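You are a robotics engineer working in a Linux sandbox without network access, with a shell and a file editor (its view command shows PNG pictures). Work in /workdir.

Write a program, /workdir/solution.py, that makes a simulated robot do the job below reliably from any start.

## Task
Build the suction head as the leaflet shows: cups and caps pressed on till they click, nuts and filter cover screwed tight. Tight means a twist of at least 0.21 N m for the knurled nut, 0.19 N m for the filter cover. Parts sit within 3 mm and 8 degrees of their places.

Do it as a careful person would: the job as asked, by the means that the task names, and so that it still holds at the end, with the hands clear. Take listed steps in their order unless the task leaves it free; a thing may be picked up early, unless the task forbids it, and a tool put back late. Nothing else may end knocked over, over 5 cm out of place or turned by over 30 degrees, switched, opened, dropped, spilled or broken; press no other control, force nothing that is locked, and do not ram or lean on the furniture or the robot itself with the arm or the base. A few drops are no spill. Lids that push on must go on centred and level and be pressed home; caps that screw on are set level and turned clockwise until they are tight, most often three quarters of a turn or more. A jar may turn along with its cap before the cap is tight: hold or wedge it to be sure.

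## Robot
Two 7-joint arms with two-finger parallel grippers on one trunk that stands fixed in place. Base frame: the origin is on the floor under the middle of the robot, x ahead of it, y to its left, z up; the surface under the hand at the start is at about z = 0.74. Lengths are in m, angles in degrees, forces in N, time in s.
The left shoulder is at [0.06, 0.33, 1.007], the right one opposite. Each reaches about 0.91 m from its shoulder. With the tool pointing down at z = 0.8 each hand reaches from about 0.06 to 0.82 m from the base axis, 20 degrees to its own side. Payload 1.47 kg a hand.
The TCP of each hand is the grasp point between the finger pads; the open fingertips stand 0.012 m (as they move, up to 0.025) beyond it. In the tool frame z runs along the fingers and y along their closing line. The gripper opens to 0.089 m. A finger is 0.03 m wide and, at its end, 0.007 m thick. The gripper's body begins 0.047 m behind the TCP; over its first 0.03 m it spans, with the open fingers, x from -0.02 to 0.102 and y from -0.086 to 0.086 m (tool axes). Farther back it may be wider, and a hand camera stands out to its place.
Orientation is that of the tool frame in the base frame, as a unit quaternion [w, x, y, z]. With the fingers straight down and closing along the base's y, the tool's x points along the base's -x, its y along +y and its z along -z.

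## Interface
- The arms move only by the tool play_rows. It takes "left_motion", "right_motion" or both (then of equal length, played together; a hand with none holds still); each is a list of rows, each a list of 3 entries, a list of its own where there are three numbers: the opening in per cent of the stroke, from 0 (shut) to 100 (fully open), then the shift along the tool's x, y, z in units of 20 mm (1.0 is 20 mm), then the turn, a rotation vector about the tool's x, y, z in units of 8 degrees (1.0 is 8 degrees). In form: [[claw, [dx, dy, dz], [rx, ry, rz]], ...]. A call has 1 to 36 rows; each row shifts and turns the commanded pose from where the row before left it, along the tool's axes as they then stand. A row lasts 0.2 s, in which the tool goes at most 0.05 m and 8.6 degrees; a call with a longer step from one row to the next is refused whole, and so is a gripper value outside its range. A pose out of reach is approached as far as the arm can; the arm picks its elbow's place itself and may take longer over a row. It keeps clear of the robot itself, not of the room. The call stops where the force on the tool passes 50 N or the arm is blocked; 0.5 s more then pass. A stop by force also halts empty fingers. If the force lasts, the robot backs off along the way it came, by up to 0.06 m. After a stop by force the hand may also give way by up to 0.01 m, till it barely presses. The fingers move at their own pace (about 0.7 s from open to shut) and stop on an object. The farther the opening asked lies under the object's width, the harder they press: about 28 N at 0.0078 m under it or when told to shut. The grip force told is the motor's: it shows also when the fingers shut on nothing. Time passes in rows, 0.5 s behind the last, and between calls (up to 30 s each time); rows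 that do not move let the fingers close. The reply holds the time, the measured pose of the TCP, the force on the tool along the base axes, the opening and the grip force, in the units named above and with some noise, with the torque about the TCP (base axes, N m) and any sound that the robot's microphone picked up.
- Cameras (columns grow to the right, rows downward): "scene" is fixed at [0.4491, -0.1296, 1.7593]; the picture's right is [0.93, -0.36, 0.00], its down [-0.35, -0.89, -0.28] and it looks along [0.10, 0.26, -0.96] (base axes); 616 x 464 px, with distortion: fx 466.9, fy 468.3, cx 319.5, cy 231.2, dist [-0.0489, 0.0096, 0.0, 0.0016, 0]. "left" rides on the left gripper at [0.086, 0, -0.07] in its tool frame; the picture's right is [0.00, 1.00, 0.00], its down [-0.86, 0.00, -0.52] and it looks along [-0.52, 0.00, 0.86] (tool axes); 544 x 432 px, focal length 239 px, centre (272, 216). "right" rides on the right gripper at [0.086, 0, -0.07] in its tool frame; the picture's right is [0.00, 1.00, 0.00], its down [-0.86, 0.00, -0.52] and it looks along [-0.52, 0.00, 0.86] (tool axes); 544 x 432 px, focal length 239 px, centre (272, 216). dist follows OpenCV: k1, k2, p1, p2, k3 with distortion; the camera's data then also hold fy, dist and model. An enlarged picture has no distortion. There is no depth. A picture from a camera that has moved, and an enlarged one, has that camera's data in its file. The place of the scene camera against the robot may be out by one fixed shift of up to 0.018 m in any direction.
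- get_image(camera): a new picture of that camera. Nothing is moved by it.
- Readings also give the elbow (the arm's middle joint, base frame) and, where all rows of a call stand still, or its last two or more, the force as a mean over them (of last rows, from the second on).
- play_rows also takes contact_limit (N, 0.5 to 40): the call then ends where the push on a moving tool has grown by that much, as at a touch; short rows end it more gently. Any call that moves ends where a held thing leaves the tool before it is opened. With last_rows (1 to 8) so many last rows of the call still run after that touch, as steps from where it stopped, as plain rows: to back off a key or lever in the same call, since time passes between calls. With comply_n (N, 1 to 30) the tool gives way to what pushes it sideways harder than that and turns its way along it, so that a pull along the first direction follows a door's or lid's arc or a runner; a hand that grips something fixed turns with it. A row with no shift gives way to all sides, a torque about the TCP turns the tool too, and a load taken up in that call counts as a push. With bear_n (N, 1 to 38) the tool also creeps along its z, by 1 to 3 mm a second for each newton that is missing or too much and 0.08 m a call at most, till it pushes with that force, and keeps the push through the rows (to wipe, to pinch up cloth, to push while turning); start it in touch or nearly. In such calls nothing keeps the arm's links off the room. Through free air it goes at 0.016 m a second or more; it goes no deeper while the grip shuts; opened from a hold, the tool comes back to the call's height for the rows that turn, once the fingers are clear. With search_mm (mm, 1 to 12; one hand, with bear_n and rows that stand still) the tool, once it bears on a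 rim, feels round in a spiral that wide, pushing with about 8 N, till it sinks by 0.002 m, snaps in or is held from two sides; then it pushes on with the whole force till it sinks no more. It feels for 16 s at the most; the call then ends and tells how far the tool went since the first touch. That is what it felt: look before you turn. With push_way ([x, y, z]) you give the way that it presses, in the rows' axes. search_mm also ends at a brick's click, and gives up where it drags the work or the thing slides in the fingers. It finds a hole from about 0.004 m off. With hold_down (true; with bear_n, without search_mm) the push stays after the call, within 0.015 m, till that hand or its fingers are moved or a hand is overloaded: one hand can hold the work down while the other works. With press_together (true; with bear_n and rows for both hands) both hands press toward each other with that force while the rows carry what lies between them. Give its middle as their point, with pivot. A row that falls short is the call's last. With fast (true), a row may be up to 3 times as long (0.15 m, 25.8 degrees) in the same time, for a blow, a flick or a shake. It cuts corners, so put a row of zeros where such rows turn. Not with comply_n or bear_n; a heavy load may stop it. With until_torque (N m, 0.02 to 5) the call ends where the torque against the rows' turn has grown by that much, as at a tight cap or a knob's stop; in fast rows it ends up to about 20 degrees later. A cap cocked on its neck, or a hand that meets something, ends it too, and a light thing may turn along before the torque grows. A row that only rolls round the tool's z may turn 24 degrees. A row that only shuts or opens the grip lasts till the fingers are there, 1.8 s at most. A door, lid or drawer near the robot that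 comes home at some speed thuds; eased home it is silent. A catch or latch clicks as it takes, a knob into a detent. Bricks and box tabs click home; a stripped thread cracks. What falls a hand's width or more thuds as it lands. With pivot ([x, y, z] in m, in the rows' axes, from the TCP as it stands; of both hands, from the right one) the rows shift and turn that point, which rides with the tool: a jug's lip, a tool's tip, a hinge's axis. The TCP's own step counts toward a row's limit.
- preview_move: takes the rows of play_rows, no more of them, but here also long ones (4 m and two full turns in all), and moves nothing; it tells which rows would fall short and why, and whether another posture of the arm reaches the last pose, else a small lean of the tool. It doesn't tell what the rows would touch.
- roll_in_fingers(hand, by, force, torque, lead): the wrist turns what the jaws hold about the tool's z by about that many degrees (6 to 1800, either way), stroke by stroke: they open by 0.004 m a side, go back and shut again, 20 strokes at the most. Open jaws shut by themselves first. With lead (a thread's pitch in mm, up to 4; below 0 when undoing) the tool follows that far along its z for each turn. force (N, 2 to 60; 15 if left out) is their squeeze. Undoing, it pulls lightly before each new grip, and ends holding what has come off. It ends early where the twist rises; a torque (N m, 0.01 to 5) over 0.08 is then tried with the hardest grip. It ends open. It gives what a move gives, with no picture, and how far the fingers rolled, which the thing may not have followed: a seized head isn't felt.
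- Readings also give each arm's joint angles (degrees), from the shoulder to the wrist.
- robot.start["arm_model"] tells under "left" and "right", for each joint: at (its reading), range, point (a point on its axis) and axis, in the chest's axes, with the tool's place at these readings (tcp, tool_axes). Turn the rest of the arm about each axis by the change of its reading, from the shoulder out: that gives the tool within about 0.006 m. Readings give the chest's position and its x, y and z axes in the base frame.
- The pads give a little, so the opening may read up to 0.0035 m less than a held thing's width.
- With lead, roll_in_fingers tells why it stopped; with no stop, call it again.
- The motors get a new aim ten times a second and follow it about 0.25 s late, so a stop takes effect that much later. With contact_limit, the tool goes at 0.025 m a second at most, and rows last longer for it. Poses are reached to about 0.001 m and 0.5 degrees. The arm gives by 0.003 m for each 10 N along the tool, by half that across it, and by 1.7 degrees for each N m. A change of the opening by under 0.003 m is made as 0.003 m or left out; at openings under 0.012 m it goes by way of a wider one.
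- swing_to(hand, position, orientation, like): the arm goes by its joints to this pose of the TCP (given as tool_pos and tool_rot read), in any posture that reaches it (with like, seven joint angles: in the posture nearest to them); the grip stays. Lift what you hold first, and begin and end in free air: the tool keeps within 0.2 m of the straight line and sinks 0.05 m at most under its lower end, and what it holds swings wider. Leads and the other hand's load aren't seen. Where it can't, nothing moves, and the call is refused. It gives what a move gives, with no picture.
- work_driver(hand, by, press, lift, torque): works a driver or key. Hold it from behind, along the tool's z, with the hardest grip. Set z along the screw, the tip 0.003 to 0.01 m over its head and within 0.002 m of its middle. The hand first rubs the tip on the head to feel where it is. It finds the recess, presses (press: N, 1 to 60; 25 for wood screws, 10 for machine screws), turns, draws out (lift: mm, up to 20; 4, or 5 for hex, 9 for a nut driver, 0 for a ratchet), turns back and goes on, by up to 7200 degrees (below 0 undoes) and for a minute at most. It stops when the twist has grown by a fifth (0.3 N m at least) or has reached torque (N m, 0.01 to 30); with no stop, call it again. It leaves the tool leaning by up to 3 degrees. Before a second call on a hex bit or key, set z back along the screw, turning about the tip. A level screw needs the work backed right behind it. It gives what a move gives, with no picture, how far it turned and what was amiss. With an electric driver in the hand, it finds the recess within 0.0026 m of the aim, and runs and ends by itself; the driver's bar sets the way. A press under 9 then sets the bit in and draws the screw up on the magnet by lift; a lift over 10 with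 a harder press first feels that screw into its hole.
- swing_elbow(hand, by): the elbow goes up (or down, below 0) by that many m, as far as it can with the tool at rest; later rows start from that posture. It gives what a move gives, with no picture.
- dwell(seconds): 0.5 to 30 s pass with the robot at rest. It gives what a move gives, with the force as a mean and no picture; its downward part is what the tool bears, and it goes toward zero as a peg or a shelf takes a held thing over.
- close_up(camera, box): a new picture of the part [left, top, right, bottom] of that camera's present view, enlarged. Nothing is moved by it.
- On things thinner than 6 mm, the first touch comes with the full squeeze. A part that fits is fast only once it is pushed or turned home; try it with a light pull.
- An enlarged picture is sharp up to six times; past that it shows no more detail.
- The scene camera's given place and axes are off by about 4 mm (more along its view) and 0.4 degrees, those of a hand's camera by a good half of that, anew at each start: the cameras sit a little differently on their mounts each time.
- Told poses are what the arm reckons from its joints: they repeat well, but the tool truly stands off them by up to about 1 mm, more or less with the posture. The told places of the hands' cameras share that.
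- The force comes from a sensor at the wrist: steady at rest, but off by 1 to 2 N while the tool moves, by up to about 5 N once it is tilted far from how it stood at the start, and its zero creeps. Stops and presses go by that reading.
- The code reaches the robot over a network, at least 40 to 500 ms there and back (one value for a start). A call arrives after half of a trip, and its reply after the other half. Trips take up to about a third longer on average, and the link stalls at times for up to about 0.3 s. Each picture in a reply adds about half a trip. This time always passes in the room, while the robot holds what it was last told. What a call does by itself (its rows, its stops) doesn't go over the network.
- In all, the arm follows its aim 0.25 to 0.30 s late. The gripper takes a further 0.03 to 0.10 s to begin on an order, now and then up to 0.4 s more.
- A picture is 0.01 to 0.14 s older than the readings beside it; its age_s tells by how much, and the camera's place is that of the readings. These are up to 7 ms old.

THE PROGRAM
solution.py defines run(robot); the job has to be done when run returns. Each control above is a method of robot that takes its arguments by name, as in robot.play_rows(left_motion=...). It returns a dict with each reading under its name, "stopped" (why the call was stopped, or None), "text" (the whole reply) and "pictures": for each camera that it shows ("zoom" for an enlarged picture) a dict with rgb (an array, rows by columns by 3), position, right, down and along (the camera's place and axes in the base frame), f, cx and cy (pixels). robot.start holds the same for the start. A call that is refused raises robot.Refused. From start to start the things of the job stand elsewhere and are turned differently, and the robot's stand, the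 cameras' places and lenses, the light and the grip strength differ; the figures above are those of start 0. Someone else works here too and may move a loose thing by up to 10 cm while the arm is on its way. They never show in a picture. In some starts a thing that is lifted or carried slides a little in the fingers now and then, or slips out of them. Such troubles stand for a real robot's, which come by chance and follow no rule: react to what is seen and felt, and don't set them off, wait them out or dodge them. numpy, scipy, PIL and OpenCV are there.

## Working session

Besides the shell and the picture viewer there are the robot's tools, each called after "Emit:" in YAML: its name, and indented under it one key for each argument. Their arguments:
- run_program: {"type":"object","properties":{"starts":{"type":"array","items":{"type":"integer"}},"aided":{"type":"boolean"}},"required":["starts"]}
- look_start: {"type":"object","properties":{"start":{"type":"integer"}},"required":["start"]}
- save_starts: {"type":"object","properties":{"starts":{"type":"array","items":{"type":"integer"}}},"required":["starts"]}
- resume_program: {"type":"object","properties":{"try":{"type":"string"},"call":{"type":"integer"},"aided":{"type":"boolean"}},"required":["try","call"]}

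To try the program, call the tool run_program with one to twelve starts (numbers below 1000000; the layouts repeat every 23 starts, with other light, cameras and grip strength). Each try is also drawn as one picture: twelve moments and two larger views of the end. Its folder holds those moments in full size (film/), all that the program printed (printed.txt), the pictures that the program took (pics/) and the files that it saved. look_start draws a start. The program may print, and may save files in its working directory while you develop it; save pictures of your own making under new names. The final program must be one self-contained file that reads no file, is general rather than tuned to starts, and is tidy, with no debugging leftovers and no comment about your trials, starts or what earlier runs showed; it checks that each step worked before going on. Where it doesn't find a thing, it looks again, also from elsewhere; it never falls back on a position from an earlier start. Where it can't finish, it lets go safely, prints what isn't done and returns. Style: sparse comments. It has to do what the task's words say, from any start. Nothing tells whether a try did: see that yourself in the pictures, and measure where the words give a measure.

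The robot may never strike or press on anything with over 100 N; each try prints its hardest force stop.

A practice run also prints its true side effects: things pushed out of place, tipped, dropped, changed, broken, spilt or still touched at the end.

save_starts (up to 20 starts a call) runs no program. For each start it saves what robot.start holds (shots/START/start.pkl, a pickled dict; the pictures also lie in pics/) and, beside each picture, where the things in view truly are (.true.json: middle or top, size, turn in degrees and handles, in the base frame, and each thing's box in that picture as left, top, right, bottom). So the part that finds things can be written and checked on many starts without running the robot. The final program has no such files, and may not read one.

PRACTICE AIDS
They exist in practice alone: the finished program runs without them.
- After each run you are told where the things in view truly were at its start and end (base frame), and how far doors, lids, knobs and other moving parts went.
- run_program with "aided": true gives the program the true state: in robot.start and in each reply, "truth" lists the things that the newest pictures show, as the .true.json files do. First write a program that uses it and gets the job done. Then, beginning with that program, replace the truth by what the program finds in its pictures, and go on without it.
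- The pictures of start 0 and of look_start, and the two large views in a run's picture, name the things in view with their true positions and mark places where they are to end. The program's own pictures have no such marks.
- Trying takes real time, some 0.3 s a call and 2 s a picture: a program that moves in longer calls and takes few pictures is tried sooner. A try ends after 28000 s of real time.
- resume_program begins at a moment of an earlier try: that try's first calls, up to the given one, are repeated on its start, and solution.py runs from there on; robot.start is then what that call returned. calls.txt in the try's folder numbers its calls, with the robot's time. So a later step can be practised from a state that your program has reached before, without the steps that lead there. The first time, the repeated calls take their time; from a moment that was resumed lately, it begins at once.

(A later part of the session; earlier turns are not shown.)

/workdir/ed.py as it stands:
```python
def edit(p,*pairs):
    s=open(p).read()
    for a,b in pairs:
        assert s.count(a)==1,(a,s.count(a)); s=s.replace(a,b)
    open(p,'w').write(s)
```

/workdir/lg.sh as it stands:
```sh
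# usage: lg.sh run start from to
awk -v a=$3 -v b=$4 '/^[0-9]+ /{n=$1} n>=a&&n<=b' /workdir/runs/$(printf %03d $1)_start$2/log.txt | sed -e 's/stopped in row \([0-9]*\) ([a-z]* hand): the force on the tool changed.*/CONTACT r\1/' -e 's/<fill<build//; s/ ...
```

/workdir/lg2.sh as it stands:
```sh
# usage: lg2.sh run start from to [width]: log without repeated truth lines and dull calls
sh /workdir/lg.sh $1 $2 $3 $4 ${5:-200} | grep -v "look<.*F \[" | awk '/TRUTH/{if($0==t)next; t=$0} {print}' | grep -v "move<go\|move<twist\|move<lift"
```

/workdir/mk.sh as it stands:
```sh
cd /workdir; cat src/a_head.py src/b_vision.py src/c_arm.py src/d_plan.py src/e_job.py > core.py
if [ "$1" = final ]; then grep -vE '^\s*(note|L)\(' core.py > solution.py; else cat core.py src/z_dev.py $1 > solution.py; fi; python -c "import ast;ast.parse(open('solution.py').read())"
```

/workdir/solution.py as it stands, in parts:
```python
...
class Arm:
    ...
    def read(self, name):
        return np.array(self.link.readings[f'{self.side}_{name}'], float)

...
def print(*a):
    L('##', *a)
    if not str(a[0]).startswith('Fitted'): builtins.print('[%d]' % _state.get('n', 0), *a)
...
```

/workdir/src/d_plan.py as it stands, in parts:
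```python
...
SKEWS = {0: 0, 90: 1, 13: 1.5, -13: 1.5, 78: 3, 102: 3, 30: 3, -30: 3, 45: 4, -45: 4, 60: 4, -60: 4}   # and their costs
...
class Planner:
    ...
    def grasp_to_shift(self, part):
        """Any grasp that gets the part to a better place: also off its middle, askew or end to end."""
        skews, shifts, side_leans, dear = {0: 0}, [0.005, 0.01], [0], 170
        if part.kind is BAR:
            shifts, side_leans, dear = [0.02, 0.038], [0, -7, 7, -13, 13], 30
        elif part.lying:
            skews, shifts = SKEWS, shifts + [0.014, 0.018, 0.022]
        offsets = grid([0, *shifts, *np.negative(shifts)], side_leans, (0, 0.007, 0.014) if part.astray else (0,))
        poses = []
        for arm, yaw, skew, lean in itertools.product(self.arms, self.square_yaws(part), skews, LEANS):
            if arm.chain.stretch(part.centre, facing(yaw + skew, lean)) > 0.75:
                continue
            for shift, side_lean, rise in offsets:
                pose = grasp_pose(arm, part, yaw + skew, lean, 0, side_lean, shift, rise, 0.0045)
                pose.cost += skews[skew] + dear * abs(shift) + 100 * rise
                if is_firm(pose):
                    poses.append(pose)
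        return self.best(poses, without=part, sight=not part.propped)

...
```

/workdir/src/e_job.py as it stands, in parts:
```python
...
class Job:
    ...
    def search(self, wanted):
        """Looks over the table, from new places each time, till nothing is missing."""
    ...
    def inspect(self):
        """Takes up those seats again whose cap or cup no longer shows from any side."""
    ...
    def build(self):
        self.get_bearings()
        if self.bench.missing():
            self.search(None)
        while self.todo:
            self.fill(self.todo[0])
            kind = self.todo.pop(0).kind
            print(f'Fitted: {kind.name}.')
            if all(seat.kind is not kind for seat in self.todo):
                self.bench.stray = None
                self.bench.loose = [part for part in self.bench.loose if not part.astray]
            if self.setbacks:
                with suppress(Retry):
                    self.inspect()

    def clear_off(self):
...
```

Emit:
run_program:
  starts: [6,46,100,103,105,108,113,117]
  aided: true

```text
start 6: the program ran to its end; ended at 2127 s after 1241 calls; force stops 0; side effects: none; picture: runs/025_start6/film.png
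truly, at the start (base frame, m): spacer ring middle [0.765, 0.122, 0.746], turned -167.0 degrees; spacer ring middle [0.758, 0.327, 0.746], turned -3.0 degrees; spacer ring middle [0.781, 0.41, 0.746], turned -171.0 degrees; spacer ring middle [0.488, 0.129, 0.746], turned -53.0 degrees; stop bar middle [0.786, 0.212, 0.748], turned -129.0 degrees; air filter middle [0.716, -0.118, 0.757], turned 141.0 degrees; suction cup middle [0.754, -0.228, 0.757], turned 0.0 degrees; suction cup middle [0.488, -0.125, 0.757], turned 151.0 degrees; suction cup middle [0.654, -0.149, 0.757], turned 129.0 degrees; suction cup middle [0.586, -0.266, 0.757], turned -151.0 degrees; blanking cap middle [0.759, 0.067, 0.748], turned -175.0 degrees; knurled nut middle [0.546, 0.317, 0.748], turned -46.0 degrees; blanking cap middle [0.462, 0.017, 0.748], turned 2.0 degrees; knurled nut middle [0.434, 0.224, 0.748], turned 82.0 degrees; filter cover middle [0.373, -0.134, 0.766], turned 4.0 degrees
truly, at the end (base frame, m): spacer ring middle [0.63, 0.134, 0.789], turned -167.0 degrees; spacer ring middle [0.57, 0.135, 0.789], turned -6.0 degrees; spacer ring middle [0.63, 0.015, 0.789], turned -170.0 degrees; spacer ring middle [0.105, 0.198, 0.052], turned 7.0 degrees; stop bar middle [0.6, 0.195, 0.786], turned -90.0 degrees; air filter middle [0.716, -0.118, 0.757], turned 141.0 degrees; suction cup middle [0.63, 0.135, 0.812], turned 73.0 degrees; suction cup middle [0.57, 0.015, 0.812], turned 154.0 degrees; suction cup middle [0.63, 0.015, 0.812], turned 136.0 degrees; suction cup middle [0.57, 0.135, 0.812], turned -153.0 degrees; blanking cap middle [0.57, 0.075, 0.797], turned 45.0 degrees; knurled nut middle [0.566, 0.195, 0.802], turned -38.0 degrees; blanking cap middle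 [0.63, 0.075, 0.797], turned -109.0 degrees; knurled nut middle [0.634, 0.195, 0.802], turned 45.0 degrees; filter cover middle [0.373, -0.134, 0.766], turned 4.0 degrees
[83] Setback: the fingers did not close on the knurled nut.
[184] The blanking cap has not found its seat; feeling for it.
[278] DROP spacer ring at [0.562  0.1336 0.8339]
[284] Setback: the spacer ring slipped out of the fingers.
[382] Setback: no spacer ring was found where it can be taken.
[488] Setback: no spacer ring was found where it can be taken.
[594] Setback: no spacer ring was found where it can be taken.
[700] Setback: no spacer ring was found where it can be taken.
[806] Setback: no spacer ring was found where it can be taken.
[912] Setback: no spacer ring was found where it can be taken.
[1018] Setback: no spacer ring was found where it can be taken.
[1124] Setback: no spacer ring was found where it can be taken.
[1124] FAILED the spacer ring could not be fitted
[1133] A suction cup has come off its seat.
[1133] A suction cup has come off its seat.
[1133] A suction cup has come off its seat.
[1133] A suction cup has come off its seat.
[1147] The suction cup has not found its seat; feeling for it.
[1172] The suction cup has not found its seat; feeling for it.
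[1201] The suction cup has not found its seat; feeling for it.
[1241] The suction head is built.

start 46: the program ran to its end; ended at 1549 s after 797 calls; force stops 0; side effects: none; picture: runs/025_start46/film.png
truly, at the start (base frame, m): spacer ring middle [0.68, 0.375, 0.746], turned -156.0 degrees; spacer ring middle [0.522, 0.068, 0.746], turned 0.0 degrees; spacer ring middle [0.598, 0.348, 0.746], turned 52.0 degrees; spacer ring middle [0.454, 0.229, 0.746], turned -74.0 degrees; stop bar middle [0.772, 0.322, 0.748], turned -73.0 degrees; air filter middle [0.532, 0.014, 0.757], turned -126.0 degrees; suction cup middle [0.762, -0.192, 0.757], turned -7.0 degrees; suction cup middle [0.431, -0.212, 0.757], turned -97.0 degrees; suction cup middle [0.7, -0.253, 0.757], turned -95.0 degrees; suction cup middle [0.702, -0.158, 0.757], turned -28.0 degrees; blanking cap middle [0.752, 0.078, 0.748], turned 141.0 degrees; knurled nut middle [0.474, 0.305, 0.748], turned 139.0 degrees; blanking cap middle [0.748, 0.167, 0.748], turned 80.0 degrees; knurled nut middle [0.548, 0.381, 0.748], turned 133.0 degrees; filter cover middle [0.559, -0.188, 0.766], turned -22.0 degrees
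truly, at the end (base frame, m): spacer ring middle [0.68, 0.015, 0.789], turned 23.0 degrees; spacer ring middle [0.68, 0.134, 0.789], turned -95.0 degrees; spacer ring middle [0.62, 0.135, 0.789], turned 52.0 degrees; spacer ring middle [0.59, 0.078, 0.746], turned -78.0 degrees; stop bar middle [0.649, 0.195, 0.786], turned -90.0 degrees; air filter middle [0.532, 0.014, 0.757], turned -126.0 degrees; suction cup middle [0.68, 0.015, 0.812], turned 29.0 degrees; suction cup middle [0.68, 0.135, 0.812], turned -105.0 degrees; suction cup middle [0.62, 0.135, 0.812], turned -95.0 degrees; suction cup middle [0.62, 0.015, 0.812], turned -30.0 degrees; blanking cap middle [0.62, 0.075, 0.797], turned 0.0 degrees; knurled nut middle [0.616, 0.195, 0.802], turned 158.0 degrees; blanking cap middle [0.68, 0.075, 0.797], turned -81.0 degrees; knurled nut middle [0.684, 0.195, 0.802], turned 123.0 degrees; filter cover middle [0.559, -0.188, 0.766], turned -22.0 degrees
[132] Setback: the fingers did not close on the blanking cap.
[265] DROP spacer ring at [0.6548 0.116  0.8479]
[271] Setback: the spacer ring slipped out of the fingers.
[321] DROP spacer ring at [0.6082 0.1437 0.8338]
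[327] Setback: the spacer ring slipped out of the fingers.
[369] DROP spacer ring at [0.6818 0.0186 0.8443]
[375] Setback: the spacer ring slipped out of the fingers.
[486] Setback: no spacer ring was found where it can be taken.
[499] Setback: no spacer ring was found where it can be taken.
[512] Setback: no spacer ring was found where it can be taken.
[547] Setback: no spacer ring was found where it can be taken.
[560] Setback: no spacer ring was found where it can be taken.
[576] Setback: no spacer ring was found where it can be taken.
[611] Setback: no spacer ring was found where it can be taken.
[624] Setback: no spacer ring was found where it can be taken.
[624] FAILED the spacer ring could not be fitted
[633] A suction cup has come off its seat.
[633] A suction cup has come off its seat.
[633] A suction cup has come off its seat.
[633] A suction cup has come off its seat.
[649] The suction cup has not found its seat; feeling for it.
[676] The suction cup has not found its seat; feeling for it.
[797] The suction head is built.

start 100: the program ran to its end; ended at 1453 s after 706 calls; force stops 0; side effects: none; picture: runs/025_start100/film.png
truly, at the start (base frame, m): spacer ring middle [0.675, 0.315, 0.746], turned 77.0 degrees; spacer ring middle [0.692, 0.383, 0.746], turned -54.0 degrees; spacer ring middle [0.591, 0.453, 0.746], turned -142.0 degrees; spacer ring middle [0.785, 0.345, 0.746], turned 103.0 degrees; stop bar middle [0.461, 0.376, 0.748], turned 53.0 degrees; air filter middle [0.721, -0.116, 0.757], turned -97.0 degrees; suction cup middle [0.741, 0.029, 0.757], turned -62.0 degrees; suction cup middle [0.739, -0.233, 0.757], turned 115.0 degrees; suction cup middle [0.471, 0.038, 0.757], turned -9.0 degrees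; suction cup middle [0.465, -0.319, 0.757], turned 74.0 degrees; blanking cap middle [0.569, 0.289, 0.748], turned -128.0 degrees; knurled nut middle [0.741, 0.19, 0.748], turned -7.0 degrees; blanking cap middle [0.467, -0.219, 0.748], turned 38.0 degrees; knurled nut middle [0.365, 0.129, 0.748], turned 110.0 degrees; filter cover middle [0.568, -0.21, 0.766], turned -36.0 degrees
truly, at the end (base frame, m): spacer ring middle [0.63, 0.135, 0.789], turned 76.0 degrees; spacer ring middle [0.571, 0.135, 0.789], turned -54.0 degrees; spacer ring middle [0.57, 0.015, 0.789], turned 97.0 degrees; stop bar middle [0.6, 0.195, 0.786], turned 90.0 degrees; air filter middle [0.6, -0.064, 0.804], turned 173.0 degrees; suction cup middle [0.57, 0.015, 0.812], turned -82.0 degrees; suction cup middle [0.57, 0.135, 0.812], turned 109.0 degrees; suction cup middle [0.63, 0.135, 0.812], turned -14.0 degrees; suction cup middle [0.63, 0.015, 0.812], turned 71.0 degrees; blanking cap middle [0.63, 0.075, 0.797], turned 67.0 degrees; knurled nut middle [0.634, 0.195, 0.802], turned -34.0 degrees; blanking cap middle [0.57, 0.075, 0.797], turned 102.0 degrees; knurled nut middle [0.566, 0.195, 0.802], turned 52.0 degrees; filter cover middle [0.6, -0.065, 0.805], turned -31.0 degrees
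[131] Setback: the fingers did not close on the blanking cap.
[262] DROP spacer ring at [0.6376 0.1532 0.8451]
[268] Setback: the spacer ring slipped out of the fingers.
[321] DROP spacer ring at [0.6512 0.0382 0.8328]
[327] Setback: the spacer ring slipped out of the fingers.
[412] DROP suction cup at [0.6647 0.1104 0.856 ]
[418] Setback: the suction cup slipped out of the fingers.
[468] The suction cup has not found its seat; feeling for it.
[492] DROP suction cup at [ 0.6308 -0.0329  0.8577]
[498] Setback: the suction cup slipped out of the fingers.
[607] DROP air filter at [ 0.6053 -0.0665  0.8489]
[613] Setback: the air filter slipped out of the fingers.
[706] The suction head is built.

start 103: the program ran to its end; ended at 1773 s after 927 calls; force stops 0; side effects: none; picture: runs/025_start103/film.png
truly, at the start (base frame, m): spacer ring middle [0.49, 0.38, 0.746], turned -103.0 degrees; spacer ring middle [0.795, 0.374, 0.746], turned -95.0 degrees; spacer ring middle [0.712, 0.02, 0.746], turned -90.0 degrees; spacer ring middle [0.504, 0.197, 0.746], turned -81.0 degrees; stop bar middle [0.784, 0.493, 0.748], turned 169.0 degrees; air filter middle [0.726, -0.157, 0.757], turned 119.0 degrees; suction cup middle [0.584, -0.234, 0.757], turned 40.0 degrees; suction cup middle [0.508, 0.121, 0.757], turned 3.0 degrees; suction cup middle [0.445, -0.069, 0.757], turned 44.0 degrees; suction cup middle [0.739, -0.042, 0.757], turned 179.0 degrees; blanking cap middle [0.506, -0.107, 0.748], turned -69.0 degrees; knurled nut middle [0.534, 0.301, 0.748], turned -96.0 degrees; blanking cap middle [0.654, -0.112, 0.748], turned 0.0 degrees; knurled nut middle [0.432, 0.399, 0.748], turned 30.0 degrees; filter cover middle [0.443,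 0.079, 0.766], turned 24.0 degrees
truly, at the end (base frame, m): spacer ring middle [0.57, 0.185, 0.789], turned -101.0 degrees; spacer ring middle [0.57, 0.065, 0.789], turned -24.0 degrees; spacer ring middle [0.63, 0.184, 0.789], turned -71.0 degrees; spacer ring middle [0.63, 0.066, 0.789], turned -61.0 degrees; stop bar middle [0.6, 0.245, 0.786], turned 90.0 degrees; suction cup middle [0.63, 0.065, 0.812], turned 113.0 degrees; suction cup middle [0.63, 0.185, 0.812], turned 3.0 degrees; suction cup middle [0.57, 0.185, 0.812], turned 42.0 degrees; suction cup middle [0.57, 0.065, 0.812], turned 51.0 degrees; blanking cap middle [0.63, 0.125, 0.797], turned 111.0 degrees; knurled nut middle [0.634, 0.245, 0.802], turned -95.0 degrees; blanking cap middle [0.57, 0.125, 0.797], turned 134.0 degrees; filter cover middle [0.6, -0.015, 0.805], turned 30.0 degrees
[155] The blanking cap has not found its seat; feeling for it.
[199] The blanking cap is not where it was; looking again.
[216] The blanking cap has not found its seat; feeling for it.
[236] DROP spacer ring at [0.6077 0.1865 0.8345]
[242] Setback: the spacer ring slipped out of the fingers.
[258] The spacer ring has not found its seat; feeling for it.
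[290] The spacer ring is not where it was; looking again.
[296] The spacer ring is not where it was; looking again.
[325] DROP spacer ring at [0.6275 0.1027 0.8379]
[331] Setback: the spacer ring slipped out of the fingers.
[365] DROP spacer ring at [0.5794 0.0712 0.8343]
[371] Setback: the spacer ring slipped out of the fingers.
[378] The spacer ring is not where it was; looking again.
[404] Setback: no spacer ring was found where it can be taken.
[411] The spacer ring is not where it was; looking again.
[434] The spacer ring is not where it was; looking again.
[460] The spacer ring is not where it was; looking again.
[496] The spacer ring is not where it was; looking again.
[608] DROP suction cup at [0.5833 0.1733 0.8567]
[614] Setback: the suction cup slipped out of the fingers.
[653] The suction cup has not found its seat; feeling for it.
[676] DROP suction cup at [0.6358 0.0461 0.8557]
[682] Setback: the suction cup slipped out of the fingers.
[729] Setback: the suction cup slipped out of the fingers.
[766] The suction cup has not found its seat; feeling for it.
[811] DROP suction cup at [0.5752 0.0858 0.8764]
[817] Setback: the suction cup slipped out of the fingers.
[927] The suction head is built.

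start 105: the program ran to its end; ended at 1292 s after 603 calls; force stops 0; side effects: none; picture: runs/025_start105/film.png
truly, at the start (base frame, m): spacer ring middle [0.511, -0.148, 0.746], turned -130.0 degrees; spacer ring middle [0.692, 0.128, 0.746], turned 152.0 degrees; spacer ring middle [0.778, 0.008, 0.746], turned 86.0 degrees; spacer ring middle [0.733, -0.166, 0.746], turned 167.0 degrees; stop bar middle [0.589, 0.228, 0.748], turned -135.0 degrees; air filter middle [0.772, -0.407, 0.757], turned -152.0 degrees; suction cup middle [0.4, -0.246, 0.757], turned 20.0 degrees; suction cup middle [0.556, -0.237, 0.757], turned -36.0 degrees; suction cup middle [0.731, -0.264, 0.757], turned -169.0 degrees; suction cup middle [0.573, -0.361, 0.757], turned -18.0 degrees; blanking cap middle [0.678, 0.05, 0.748], turned 85.0 degrees; knurled nut middle [0.629, 0.354, 0.748], turned -136.0 degrees; blanking cap middle [0.707, -0.311, 0.748], turned -168.0 degrees; knurled nut middle [0.694, -0.085, 0.748], turned -175.0 degrees; filter cover middle [0.476, -0.221, 0.766], turned -43.0 degrees
truly, at the end (base frame, m): spacer ring middle [0.57, 0.035, 0.789], turned -131.0 degrees; spacer ring middle [0.57, -0.086, 0.789], turned 151.0 degrees; spacer ring middle [0.63, 0.035, 0.789], turned 98.0 degrees; spacer ring middle [0.63, -0.086, 0.789], turned 91.0 degrees; stop bar middle [0.6, 0.094, 0.786], turned -90.0 degrees; air filter middle [0.6, -0.165, 0.804], turned -152.0 degrees; suction cup middle [0.63, 0.035, 0.812], turned 23.0 degrees; suction cup middle [0.57, -0.085, 0.812], turned -64.0 degrees; suction cup middle [0.63, -0.085, 0.812], turned 128.0 degrees; suction cup middle [0.57, 0.035, 0.812], turned -16.0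 degrees; blanking cap middle [0.57, -0.025, 0.797], turned -117.0 degrees; knurled nut middle [0.634, 0.095, 0.802], turned 170.0 degrees; blanking cap middle [0.63, -0.025, 0.797], turned 91.0 degrees; knurled nut middle [0.566, 0.095, 0.802], turned 159.0 degrees; filter cover middle [0.6, -0.165, 0.805], turned -36.0 degrees
[75] The knurled nut is not where it was; looking again.
[261] DROP spacer ring at [0.6435 0.0534 0.8463]
[267] Setback: the spacer ring slipped out of the fingers.
[344] Setback: no spacer ring was found where it can be taken.
[377] DROP suction cup at [0.6413 0.0175 0.8548]
[383] Setback: the suction cup slipped out of the fingers.
[416] The suction cup has not found its seat; feeling for it.
[445] The suction cup has not found its seat; feeling for it.
[510] The suction cup has not found its seat; feeling for it.
[603] The suction head is built.

start 108: the program did not end by itself; ended at 20658 s after 10891 calls; force stops 0; side effects: none; picture: runs/025_start108/film.png
truly, at the start (base frame, m): spacer ring middle [0.77, 0.091, 0.746], turned 10.0 degrees; spacer ring middle [0.704, 0.126, 0.746], turned -82.0 degrees; spacer ring middle [0.482, 0.247, 0.746], turned -11.0 degrees; spacer ring middle [0.774, 0.343, 0.746], turned 165.0 degrees; stop bar middle [0.861, 0.275, 0.748], turned 124.0 degrees; air filter middle [0.551, -0.206, 0.757], turned -52.0 degrees; suction cup middle [0.721, -0.227, 0.757], turned 173.0 degrees; suction cup middle [0.772, -0.143, 0.757], turned 16.0 degrees; suction cup middle [0.612, -0.398, 0.757], turned 114.0 degrees; suction cup middle [0.432, 0.025, 0.757], turned 155.0 degrees; blanking cap middle [0.658, 0.249, 0.748], turned -122.0 degrees; knurled nut middle [0.402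, 0.227, 0.748], turned 144.0 degrees; blanking cap middle [0.483, -0.142, 0.748], turned 106.0 degrees; knurled nut middle [0.7, 0.182, 0.748], turned -98.0 degrees; filter cover middle [0.726, 0.008, 0.766], turned -161.0 degrees
truly, at the end (base frame, m): spacer ring middle [0.631, 0.084, 0.789], turned 9.0 degrees; spacer ring middle [0.57, -0.035, 0.789], turned -161.0 degrees; spacer ring middle [0.57, 0.084, 0.789], turned -9.0 degrees; spacer ring middle [0.63, -0.036, 0.789], turned 24.0 degrees; stop bar middle [0.601, 0.145, 0.786], turned 90.0 degrees; air filter middle [0.551, -0.206, 0.757], turned -52.0 degrees; suction cup middle [0.607, 0.042, 0.792], turned 144.0 degrees; suction cup middle [0.63, 0.085, 0.812], turned 15.0 degrees; suction cup middle [0.57, 0.085, 0.812], turned 67.0 degrees; suction cup middle [0.63, -0.035, 0.812], turned -39.0 degrees; blanking cap middle [0.57, 0.025, 0.797], turned 42.0 degrees; knurled nut middle [0.566, 0.145, 0.802], turned 73.0 degrees; blanking cap middle [0.63, 0.025, 0.797], turned -43.0 degrees; knurled nut middle [0.634, 0.145, 0.802], turned -123.0 degrees; filter cover middle [0.726, 0.008, 0.766], turned -161.0 degrees
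up was found where it can be taken.
[10468] Setback: no suction cup was found where it can be taken.
[10468] FAILED the suction cup could not be fitted
[10477] A suction cup has come off its seat.
[10483] Setback: no suction cup was found where it can be taken.
[10496] Setback: no suction cup was found where it can be taken.
[10509] Setback: no suction cup was found where it can be taken.
[10522] Setback: no suction cup was found where it can be taken.
[10535] Setback: no suction cup was found where it can be taken.
[10548] Setback: no suction cup was found where it can be taken.
[10561] Setback: no suction cup was found where it can be taken.
[10574] Setback: no suction cup was found where it can be taken.
[10574] FAILED the suction cup could not be fitted
[10583] A suction cup has come off its seat.
[10589] Setback: no suction cup was found where it can be taken.
[10605] Setback: no suction cup was found where it can be taken.
[10618] Setback: no suction cup was found where it can be taken.
[10631] Setback: no suction cup was found where it can be taken.
[10644] Setback: no suction cup was found where it can be taken.
[10657] Setback: no suction cup was found where it can be taken.
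[10670] Setback: no suction cup was found where it can be taken.
[10683] Setback: no suction cup was found where it can be taken.
[10683] FAILED the suction cup could not be fitted
[10692] A suction cup has come off its seat.
[10698] Setback: no suction cup was found where it can be taken.
[10711] Setback: no suction cup was found where it can be taken.
[10724] Setback: no suction cup was found where it can be taken.
[10737] Setback: no suction cup was found where it can be taken.
[10750] Setback: no suction cup was found where it can be taken.
[10763] Setback: no suction cup was found where it can be taken.
[10776] Setback: no suction cup was found where it can be taken.
[10789] Setback: no suction cup was found where it can be taken.
[10789] FAILED the suction cup could not be fitted
[10798] A suction cup has come off its seat.
[10804] Setback: no suction cup was found where it can be taken.
[10817] Setback: no suction cup was found where it can be taken.
[10830] Setback: no suction cup was found where it can be taken.
[10843] Setback: no suction cup was found where it can be taken.
[10856] Setback: no suction cup was found where it can be taken.
[10869] Setback: no suction cup was found where it can be taken.
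[10882] Setback: no suction cup was found where it can be taken.

start 113: the program ran to its end; ended at 1355 s after 667 calls; force stops 0; side effects: none; picture: runs/025_start113/film.png
truly, at the start (base frame, m): spacer ring middle [0.704, 0.202, 0.746], turned 13.0 degrees; spacer ring middle [0.412, 0.389, 0.746], turned 7.0 degrees; spacer ring middle [0.519, 0.087, 0.746], turned -26.0 degrees; spacer ring middle [0.715, 0.094, 0.746], turned -74.0 degrees; stop bar middle [0.797, 0.069, 0.748], turned -170.0 degrees; air filter middle [0.531, -0.148, 0.757], turned -4.0 degrees; suction cup middle [0.589, -0.303, 0.757], turned -165.0 degrees; suction cup middle [0.407, 0.073, 0.757], turned -123.0 degrees; suction cup middle [0.477, 0.027, 0.757], turned 151.0 degrees; suction cup middle [0.672, -0.209, 0.757], turned 25.0 degrees; blanking cap middle [0.354, -0.154, 0.748], turned 0.0 degrees; knurled nut middle [0.753, 0.498, 0.748], turned -142.0 degrees; blanking cap middle [0.701, 0.248, 0.748], turned 5.0 degrees; knurled nut middle [0.396, 0.151, 0.748], turned 75.0 degrees; filter cover middle [0.682, -0.102, 0.766], turned 27.0 degrees
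truly, at the end (base frame, m): spacer ring middle [0.63, 0.185, 0.789], turned 13.0 degrees; spacer ring middle [0.57, 0.185, 0.789], turned -21.0 degrees; spacer ring middle [0.569, 0.065, 0.789], turned -121.0 degrees; stop bar middle [0.6, 0.245, 0.786], turned 90.0 degrees; air filter middle [0.6, -0.015, 0.804], turned 4.0 degrees; suction cup middle [0.63, 0.065, 0.812], turned 172.0 degrees; suction cup middle [0.57, 0.065, 0.812], turned 31.0 degrees; suction cup middle [0.63, 0.185, 0.812], turned 152.0 degrees; suction cup middle [0.57, 0.185, 0.812], turned 68.0 degrees; blanking cap middle [0.63, 0.125, 0.797], turned 179.0 degrees; knurled nut middle [0.566, 0.245, 0.802], turned -137.0 degrees; blanking cap middle [0.57, 0.125, 0.797], turned 163.0 degrees; knurled nut middle [0.634, 0.245, 0.802], turned 46.0 degrees; filter cover middle [0.6, -0.015, 0.805], turned 35.0 degrees
[279] DROP spacer ring at [0.6764 0.0747 0.8224]
[285] Setback: the spacer ring slipped out of the fingers.
[322] DROP spacer ring at [0.5881 0.0644 0.8347]
[328] Setback: the spacer ring slipped out of the fingers.
[409] DROP suction cup at [0.5393 0.1538 0.8484]
[415] Setback: the suction cup slipped out of the fingers.
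[435] The suction cup has not found its seat; feeling for it.
[482] DROP suction cup at [0.6435 0.0257 0.8544]
[488] Setback: the suction cup slipped out of the fingers.
[550] DROP suction cup at [0.5516 0.0528 0.8511]
[556] Setback: the suction cup slipped out of the fingers.
[613] DROP air filter at [ 0.5857 -0.0493  0.8419]
[619] Setback: the air filter slipped out of the fingers.
[667] The suction head is built.

start 117: the program ran to its end; ended at 1842 s after 825 calls; force stops 0; side effects: none; picture: runs/025_start117/film.png
truly, at the start (base frame, m): spacer ring middle [0.566, 0.332, 0.746], turned 135.0 degrees; spacer ring middle [0.764, 0.331, 0.746], turned -178.0 degrees; spacer ring middle [0.634, 0.462, 0.746], turned -58.0 degrees; spacer ring middle [0.728, 0.128, 0.746], turned -33.0 degrees; stop bar middle [0.458, 0.241, 0.748], turned -27.0 degrees; air filter middle [0.437, -0.147, 0.757], turned 67.0 degrees; suction cup middle [0.645, -0.283, 0.757], turned 127.0 degrees; suction cup middle [0.567, -0.127, 0.757], turned -53.0 degrees; suction cup middle [0.665, -0.099, 0.757], turned 121.0 degrees; suction cup middle [0.444, -0.045, 0.757], turned 166.0 degrees; blanking cap middle [0.74, -0.071, 0.748], turned 100.0 degrees; knurled nut middle [0.486, 0.039, 0.748], turned -97.0 degrees; blanking cap middle [0.742, -0.176, 0.748], turned -7.0 degrees; knurled nut middle [0.536, 0.387, 0.748], turned -103.0 degrees; filter cover middle [0.637, -0.17, 0.766], turned 103.0 degrees
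truly, at the end (base frame, m): spacer ring middle [0.63, 0.185, 0.789], turned 134.0 degrees; spacer ring middle [0.57, 0.184, 0.789], turned 167.0 degrees; spacer ring middle [0.57, 0.065, 0.789], turned 70.0 degrees; stop bar middle [0.601, 0.245, 0.786], turned -90.0 degrees; air filter middle [0.6, -0.015, 0.804], turned 66.0 degrees; suction cup middle [0.57, 0.065, 0.812], turned 16.0 degrees; suction cup middle [0.57, 0.185, 0.812], turned -73.0 degrees; suction cup middle [0.63, 0.065, 0.812], turned 163.0 degrees; suction cup middle [0.63, 0.185, 0.812], turned 158.0 degrees; blanking cap middle [0.63, 0.125, 0.797], turned -109.0 degrees; knurled nut middle [0.566, 0.245, 0.802], turned -94.0 degrees; blanking cap middle [0.57, 0.125, 0.797], turned -105.0 degrees; knurled nut middle [0.634, 0.245, 0.802], turned -133.0 degrees; filter cover middle [0.6, -0.015, 0.805], turned 112.0 degrees
[218] The blanking cap has not found its seat; feeling for it.
[234] DROP spacer ring at [0.663  0.1669 0.8302]
[240] Setback: the spacer ring slipped out of the fingers.
[277] DROP spacer ring at [0.5822 0.1877 0.8351]
[283] Setback: the spacer ring slipped out of the fingers.
[335] DROP spacer ring at [0.6395 0.091  0.8462]
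[341] Setback: the spacer ring slipped out of the fingers.
[392] DROP spacer ring at [0.6123 0.0508 0.8327]
[398] Setback: the spacer ring slipped out of the fingers.
[480] DROP suction cup at [0.6333 0.1803 0.8571]
[486] Setback: the suction cup slipped out of the fingers.
[505] The suction cup has not found its seat; feeling for it.
[530] DROP suction cup at [0.5827 0.1517 0.8581]
[536] Setback: the suction cup slipped out of the fingers.
[569] The suction cup has not found its seat; feeling for it.
[593] DROP suction cup at [0.6342 0.056  0.8558]
[599] Setback: the suction cup slipped out of the fingers.
[655] The suction cup has not found its seat; feeling for it.
[673] The suction cup is not where it was; looking again.
[680] The suction cup is not where it was; looking again.
[730] DROP suction cup at [0.5562 0.0542 0.8531]
[736] Setback: the suction cup slipped out of the fingers.
[825] The suction head is built.
```

```bash
cd /workdir; cp -r src src_025; grep -h "inspect \[" runs/025_start{100,103,105,113,117}/log.txt | sed 's/np.float64//g' | sort | uniq -c | sort -rn | head -20; sh lg2.sh 25 46 369 560 260 | grep -E "TRUTH|##|seen in|plan" | sed -E 's/(cup|filter|cover) \[[^]]*\] up[-0-9.]* d[0-9.]*;? ?//g' | cut -c1-200 | grep -v "seen in [0-9]* missing \['" | head -40
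```

```text
     13   inspect [(1.0), (1.0)]
      3   inspect [(1.0), (1.0), (1.0)]
      2   inspect [(1.0), (1.0), (1.0), (1.0)]
      1   inspect [(1.0)]
      1   inspect [(1.0), (1.0), (1.0), (1.0), (0.93)]
      1   inspect [(1.0), (1.0), (1.0), (1.0), (0.93), (1.0)]
      1   inspect [(1.0), (1.0), (1.0), (1.0), (0.87), (1.0)]
      1   inspect [(1.0), (1.0), (1.0), (0.93)]
      1   inspect [(1.0), (1.0), (1.0), (0.93), (0.87)]
      1   inspect [(1.0), (1.0), (1.0), (0.87), (1.0), (0.93)]
      1   inspect [(1.0), (1.0), (0.93), (1.0), (1.0), (0.93)]
      1   inspect [(1.0), (1.0), (0.93), (1.0), (0.93)]
      1   inspect [(1.0), (1.0), (0.93), (1.0), (0.87)]
      1   inspect [(1.0), (1.0), (0.93), (1.0), (0.8), (0.93)]
## DROP spacer ring at [0.6818 0.0186 0.8443]
 TRUTH pic [('ring', [0.663, 0.028, 0.787], -23.0, 90), ('ring', [0.68, 0.134, 0.789], -89.0, 180), ('ring', [0.62, 0.135, 0.789], 52.0, 0), ('ring', [0.59, 0.078, 0.746], -78.0, 180)]
## Setback: the spacer ring slipped out of the fingers.
 seen in 59 ring [0.5904 0.0762 0.746 ] up1.0 d1.7; missing ['spacer ring']
 seen in 61 ring [0.5894 0.0766 0.746 ] up1.0 d2.2 missing ['spacer ring']
 seen in 63 ring [0.6626 0.0283 0.788 ] up0.0 d0.7 missing []
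 plan ('left', 'ring [0.6626 0.0283 0.788 ] up0.0 d0.7', array([0.6626, 0.0283, 0.8118]), 'toolz', array([ 0., 0., -1.]), 'cost 5.3') False 5.5s
 seen in 64 ring [0.6651 0.026 0.788 ] up0.0 d0.5 missing []
 plan ('right', 'ring [0.6651 0.026 0.788 ] up0.0 d0.5', array([0.6605, 0.028 , 0.8118]), 'toolz', array([ 0., 0., -1.]), 'cost 6.8') False 5.2s
 seen in 65 ring [0.6634 0.0268 0.788 ] up0.0 d0.5 missing []
 plan ('right', 'ring [0.6634 0.0268 0.788 ] up0.0 d0.5', array([0.6589, 0.029 , 0.8118]), 'toolz', array([ 0., 0., -1.]), 'cost 4.9') False 5.1s
 TRUTH pic [('ring', [0.662, 0.028, 0.787], -25.0, 92), ('ring', [0.68, 0.134, 0.789], -89.0, 180), ('ring', [0.62, 0.135, 0.789], 52.0, 0), ('ring', [0.59, 0.078, 0.746], -78.0, 180)]
 TRUTH pic [('ring', [0.662, 0.028, 0.847], -25.0, 92), ('ring', [0.68, 0.134, 0.789], -89.0, 180), ('ring', [0.62, 0.135, 0.789], 52.0, 0), ('ring', [0.59, 0.078, 0.746], -78.0, 180)]
 TRUTH pic [('ring', [0.473, 0.126, 0.83], -25.0, 92), ('ring', [0.68, 0.134, 0.789], -89.0, 180), ('ring', [0.62, 0.135, 0.789], 52.0, 0), ('ring', [0.59, 0.078, 0.746], -78.0, 180)]
 TRUTH pic [('ring', [0.474, 0.126, 0.81], -25.0, 92), ('ring', [0.68, 0.134, 0.789], -89.0, 180), ('ring', [0.62, 0.135, 0.789], 52.0, 0), ('ring', [0.59, 0.078, 0.746], -78.0, 180)]
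 TRUTH pic [('ring', [0.474, 0.126, 0.764], -25.0, 92), ('ring', [0.68, 0.134, 0.789], -89.0, 180), ('ring', [0.62, 0.135, 0.789], 52.0, 0), ('ring', [0.59, 0.078, 0.746], -78.0, 180)]
 TRUTH pic [('ring', [0.474, 0.126, 0.749], -25.0, 92), ('ring', [0.68, 0.134, 0.789], -89.0, 180), ('ring', [0.62, 0.135, 0.789], 52.0, 0), ('ring', [0.59, 0.078, 0.746], -78.0, 180)]
 TRUTH pic [('ring', [0.474, 0.126, 0.749], -26.0, 90), ('ring', [0.68, 0.134, 0.789], -89.0, 180), ('ring', [0.62, 0.135, 0.789], 52.0, 0), ('ring', [0.59, 0.078, 0.746], -78.0, 180)]
 plan ('left', 'ring [0.4754 0.1249 0.75 ] up0.0 d10.0', array([0.4659, 0.1059, 0.7673]), 'toolz', array([ 0.39, 0.77, -0.5 ]), 'cost 0.5') False 0.5s
 seen in 66 ring [0.4746 0.1259 0.75 ] up0.0 d0.4 missing []
 plan ('left', 'ring [0.4746 0.1259 0.75 ] up0.0 d0.4', array([0.465 , 0.1069, 0.7673]), 'toolz', array([ 0.39, 0.77, -0.5 ]), 'cost -0.5') False 0.5s
 TRUTH pic [('ring', [0.473, 0.127, 0.809], -26.0, 90), ('ring', [0.68, 0.134, 0.789], -89.0, 180), ('ring', [0.62, 0.135, 0.789], 52.0, 0), ('ring', [0.59, 0.078, 0.746], -78.0, 180)]
 TRUTH pic [('ring', [0.473, 0.127, 0.829], -26.0, 90), ('ring', [0.68, 0.134, 0.789], -89.0, 180), ('ring', [0.62, 0.135, 0.789], 52.0, 0), ('ring', [0.59, 0.078, 0.746], -78.0, 180)]
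 TRUTH pic [('ring', [0.474, 0.126, 0.826], -4.0, 179), ('ring', [0.68, 0.134, 0.789], -89.0, 180), ('ring', [0.62, 0.135, 0.789], 52.0, 0), ('ring', [0.59, 0.078, 0.746], -78.0, 180)]
 TRUTH pic [('ring', [0.475, 0.126, 0.808], -4.0, 179), ('ring', [0.68, 0.134, 0.789], -89.0, 180), ('ring', [0.62, 0.135, 0.789], 52.0, 0), ('ring', [0.59, 0.078, 0.746], -78.0, 180)]
 TRUTH pic [('ring', [0.475, 0.126, 0.763], -4.0, 179), ('ring', [0.68, 0.134, 0.789], -89.0, 180), ('ring', [0.62, 0.135, 0.789], 52.0, 0), ('ring', [0.59, 0.078, 0.746], -78.0, 180)]
 TRUTH pic [('ring', [0.475, 0.126, 0.749], -4.0, 179), ('ring', [0.68, 0.134, 0.789], -89.0, 180), ('ring', [0.62, 0.135, 0.789], 52.0, 0), ('ring', [0.59, 0.078, 0.746], -78.0, 180)]
 TRUTH pic [('ring', [0.476, 0.129, 0.746], -4.0, 180), ('ring', [0.68, 0.134, 0.789], -89.0, 180), ('ring', [0.62, 0.135, 0.789], 52.0, 0), ('ring', [0.59, 0.078, 0.746], -78.0, 180)]
 plan ('left', 'ring [0.475 0.1255 0.746 ] up-1.0 d10.0', array([0.4755, 0.1264, 0.7684]), 'toolz', array([-0.05, -0.09, -0.99]), 'cost 0.7') True 0.8s
 seen in 67 ring [0.4765 0.1283 0.746 ] up1.0 d0.2 missing []
 plan ('left', 'ring [0.4765 0.1283 0.746 ] up1.0 d0.2', array([0.4771, 0.1292, 0.7684]), 'toolz', array([-0.05, -0.09, -0.99]), 'cost 0.1') True 0.8s
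 TRUTH pic [('ring', [0.476, 0.129, 0.746], -5.0, 180), ('ring', [0.68, 0.134, 0.789], -89.0, 180), ('ring', [0.62, 0.135, 0.789], 52.0, 0), ('ring', [0.59, 0.078, 0.746], -78.0, 180)]
 TRUTH pic [('ring', [0.476, 0.129, 0.807], -5.0, 180), ('ring', [0.68, 0.134, 0.789], -89.0, 180), ('ring', [0.62, 0.135, 0.789], 52.0, 0), ('ring', [0.59, 0.078, 0.746], -78.0, 180)]
 TRUTH pic [('ring', [0.475, 0.128, 0.827], -5.0, 180), ('ring', [0.68, 0.134, 0.789], -89.0, 180), ('ring', [0.62, 0.135, 0.789], 52.0, 0), ('ring', [0.59, 0.078, 0.746], -78.0, 180)]
 TRUTH pic [('ring', [0.68, 0.015, 0.834], 25.0, 180), ('ring', [0.68, 0.134, 0.789], -89.0, 180), ('ring', [0.62, 0.135, 0.789], 52.0, 0), ('ring', [0.59, 0.078, 0.746], -78.0, 180)]
 TRUTH pic [('ring', [0.679, 0.015, 0.816], 24.0, 180), ('ring', [0.68, 0.134, 0.789], -89.0, 180), ('ring', [0.62, 0.135, 0.789], 52.0, 0), ('ring', [0.59, 0.078, 0.746], -78.0, 180)]
 TRUTH pic [('ring', [0.68, 0.015, 0.789], 24.0, 180), ('ring', [0.68, 0.134, 0.789], -89.0, 180), ('ring', [0.62, 0.135, 0.789], 52.0, 0), ('ring', [0.59, 0.078, 0.746], -78.0, 180)]
## Fitted: spacer ring.
 plan None False 2.4s
 seen in 70 missing []
```

```bash
cd /workdir && head -30 runs/025_start108/printed.txt; head -3000 runs/025_start108/log.txt | grep -E "TRUTH|##|plan" | awk '/DROP suction/{f=1} f' | cut -c1-220 | awk '/TRUTH/{if($0==t)next; t=$0} {print}' | tail -n +1 | grep -n -A4 "DROP" | head -40; du -sh runs/025_start108
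```

```text
[247] DROP spacer ring at [0.6372 0.0868 0.8323]
[253] Setback: the spacer ring slipped out of the fingers.
[305] DROP spacer ring at [0.6572 0.0014 0.8311]
[311] Setback: the spacer ring slipped out of the fingers.
[401] DROP spacer ring at [ 0.5498 -0.0479  0.83  ]
[407] Setback: the spacer ring slipped out of the fingers.
[439] DROP suction cup at [0.6201 0.0776 0.8549]
[445] Setback: the suction cup slipped out of the fingers.
[503] DROP suction cup at [0.5736 0.0807 0.8573]
[509] Setback: the suction cup slipped out of the fingers.
[527] The suction cup has not found its seat; feeling for it.
[568] DROP suction cup at [ 0.6232 -0.0324  0.8556]
[574] Setback: the suction cup slipped out of the fingers.
[587] The suction cup is not where it was; looking again.
[595] The suction cup is not where it was; looking again.
[601] The suction cup is not where it was; looking again.
[634] The suction cup is not where it was; looking again.
[747] Setback: no suction cup was found where it can be taken.
[760] Setback: no suction cup was found where it can be taken.
[773] Setback: no suction cup was found where it can be taken.
[786] Setback: no suction cup was found where it can be taken.
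[799] Setback: no suction cup was found where it can be taken.
[812] Setback: no suction cup was found where it can be taken.
[825] Setback: no suction cup was found where it can be taken.
[838] Setback: no suction cup was found where it can be taken.
[838] FAILED the suction cup could not be fitted
[847] A suction cup has come off its seat.
[853] Setback: no suction cup was found where it can be taken.
[866] Setback: no suction cup was found where it can be taken.
[879] Setback: no suction cup was found where it can be taken.
1:## DROP suction cup at [0.6201 0.0776 0.8549]
2-  TRUTH pic [('cup', [0.721, -0.227, 0.757], 173.0, 0), ('cup', [0.772, -0.143, 0.757], 16.0, 0), ('cup', [0.612, -0.398, 0.757], 114.0, 0), ('cup', [0.6, 0.018, 0.791], -83.0, 72)]
3-## Setback: the suction cup slipped out of the fingers.
4-  plan ('left', 'cup [0.6    0.0179 0.7925] up0.2 d1.9', array([0.5953, 0.0196, 0.8118]), 'toolz', array([ 0.,  0., -1.]), 'cost 4.9') False 10.9s
5-  plan ('left', 'cup [0.6001 0.0182 0.7925] up0.2 d0.7', array([0.5955, 0.0202, 0.8118]), 'toolz', array([ 0.,  0., -1.]), 'cost 4.9') False 10.4s
--
31:## DROP suction cup at [0.5736 0.0807 0.8573]
32-  TRUTH pic [('cup', [0.61, 0.041, 0.792], 118.0, 82), ('cup', [0.63, 0.085, 0.812], 15.0, 0), ('cup', [0.612, -0.398, 0.757], 114.0, 0), ('cup', [0.426, -0.002, 0.753], -77.0, 72)]
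33-  TRUTH pic [('cup', [0.607, 0.042, 0.792], 144.0, 82), ('cup', [0.63, 0.085, 0.812], 15.0, 0), ('cup', [0.612, -0.398, 0.757], 114.0, 0), ('cup', [0.426, -0.002, 0.753], -77.0, 72)]
34-## Setback: the suction cup slipped out of the fingers.
35-  plan ('right', 'cup [ 0.6128 -0.4011  0.757 ] up1.0 d0.7', array([ 0.6128, -0.4011,  0.774 ]), 'toolz', array([ 0.,  0., -1.]), 'cost 0.0') True 10.6s
--
54:## DROP suction cup at [ 0.6232 -0.0324  0.8556]
55-  TRUTH pic [('cup', [0.607, 0.042, 0.792], 144.0, 82), ('cup', [0.63, 0.085, 0.812], 15.0, 0), ('cup', [0.57, 0.085, 0.812], 67.0, 0), ('cup', [0.623, -0.005, 0.791], -42.0, 73)]
56-  TRUTH pic [('cup', [0.607, 0.042, 0.792], 144.0, 82), ('cup', [0.63, 0.085, 0.812], 15.0, 0), ('cup', [0.57, 0.085, 0.812], 67.0, 0), ('cup', [0.623, -0.005, 0.792], -42.0, 73)]
57-## Setback: the suction cup slipped out of the fingers.
58-  plan ('right', 'cup [ 0.6231 -0.0076  0.7925] up0.2 d1.7', array([ 0.6231, -0.0076,  0.8118]), 'toolz', array([ 0.,  0., -1.]), 'cost 6.5') False 20.5s
1.1G	runs/025_start108
```

```bash
cd /workdir && python - <<'EOF'
from ed import edit
edit('src/d_plan.py',
('''        skews, shifts, side_leans, dear = {0: 0}, [0.005, 0.01], [0], 170''','''        skews, shifts, side_leans, dear = {0: 0}, [0.005, 0.01, 0.0125], [0], 170'''),
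('''            skews, shifts = SKEWS, shifts + [0.014, 0.018, 0.022]''','''            skews, shifts = SKEWS, [0.005, 0.01, 0.014, 0.018, 0.022]'''))
edit('src/e_job.py',
('''                    self.inspect()
''','''                    self.inspect()
'''))
EOF
sh mk.sh final; wc -l solution.py; python -m pyflakes solution.py 2>/dev/null; python - <<'EOF'
import ast,re,collections
src=open('/workdir/solution.py').read(); t=ast.parse(src)
names=[n.name for n in ast.walk(t) if isinstance(n,(ast.FunctionDef,ast.ClassDef))]
names+=[x.id for n in t.body if isinstance(n,ast.Assign) for tg in n.targets for x in ast.walk(tg) if isinstance(x,ast.Name)]
names+=[(a.asname or a.name) for n in t.body if isinstance(n,(ast.Import,ast.ImportFrom)) for a in n.names]
print([n for n in set(names) if len(re.findall(r'\b'+n+r'\b',src))<2])
print(max(map(len,src.splitlines())), sum(len(l)>120 for l in src.splitlines()))
print([l for l in src.splitlines() if re.search(r'\bL\(|note\(|open\(|pickle|truth',l)])
EOF
df -h /workdir | tail -1
```

```text
1737 solution.py
['run']
129 8
[]
/dev/vda        252G  5.3G   76G   7% /
```

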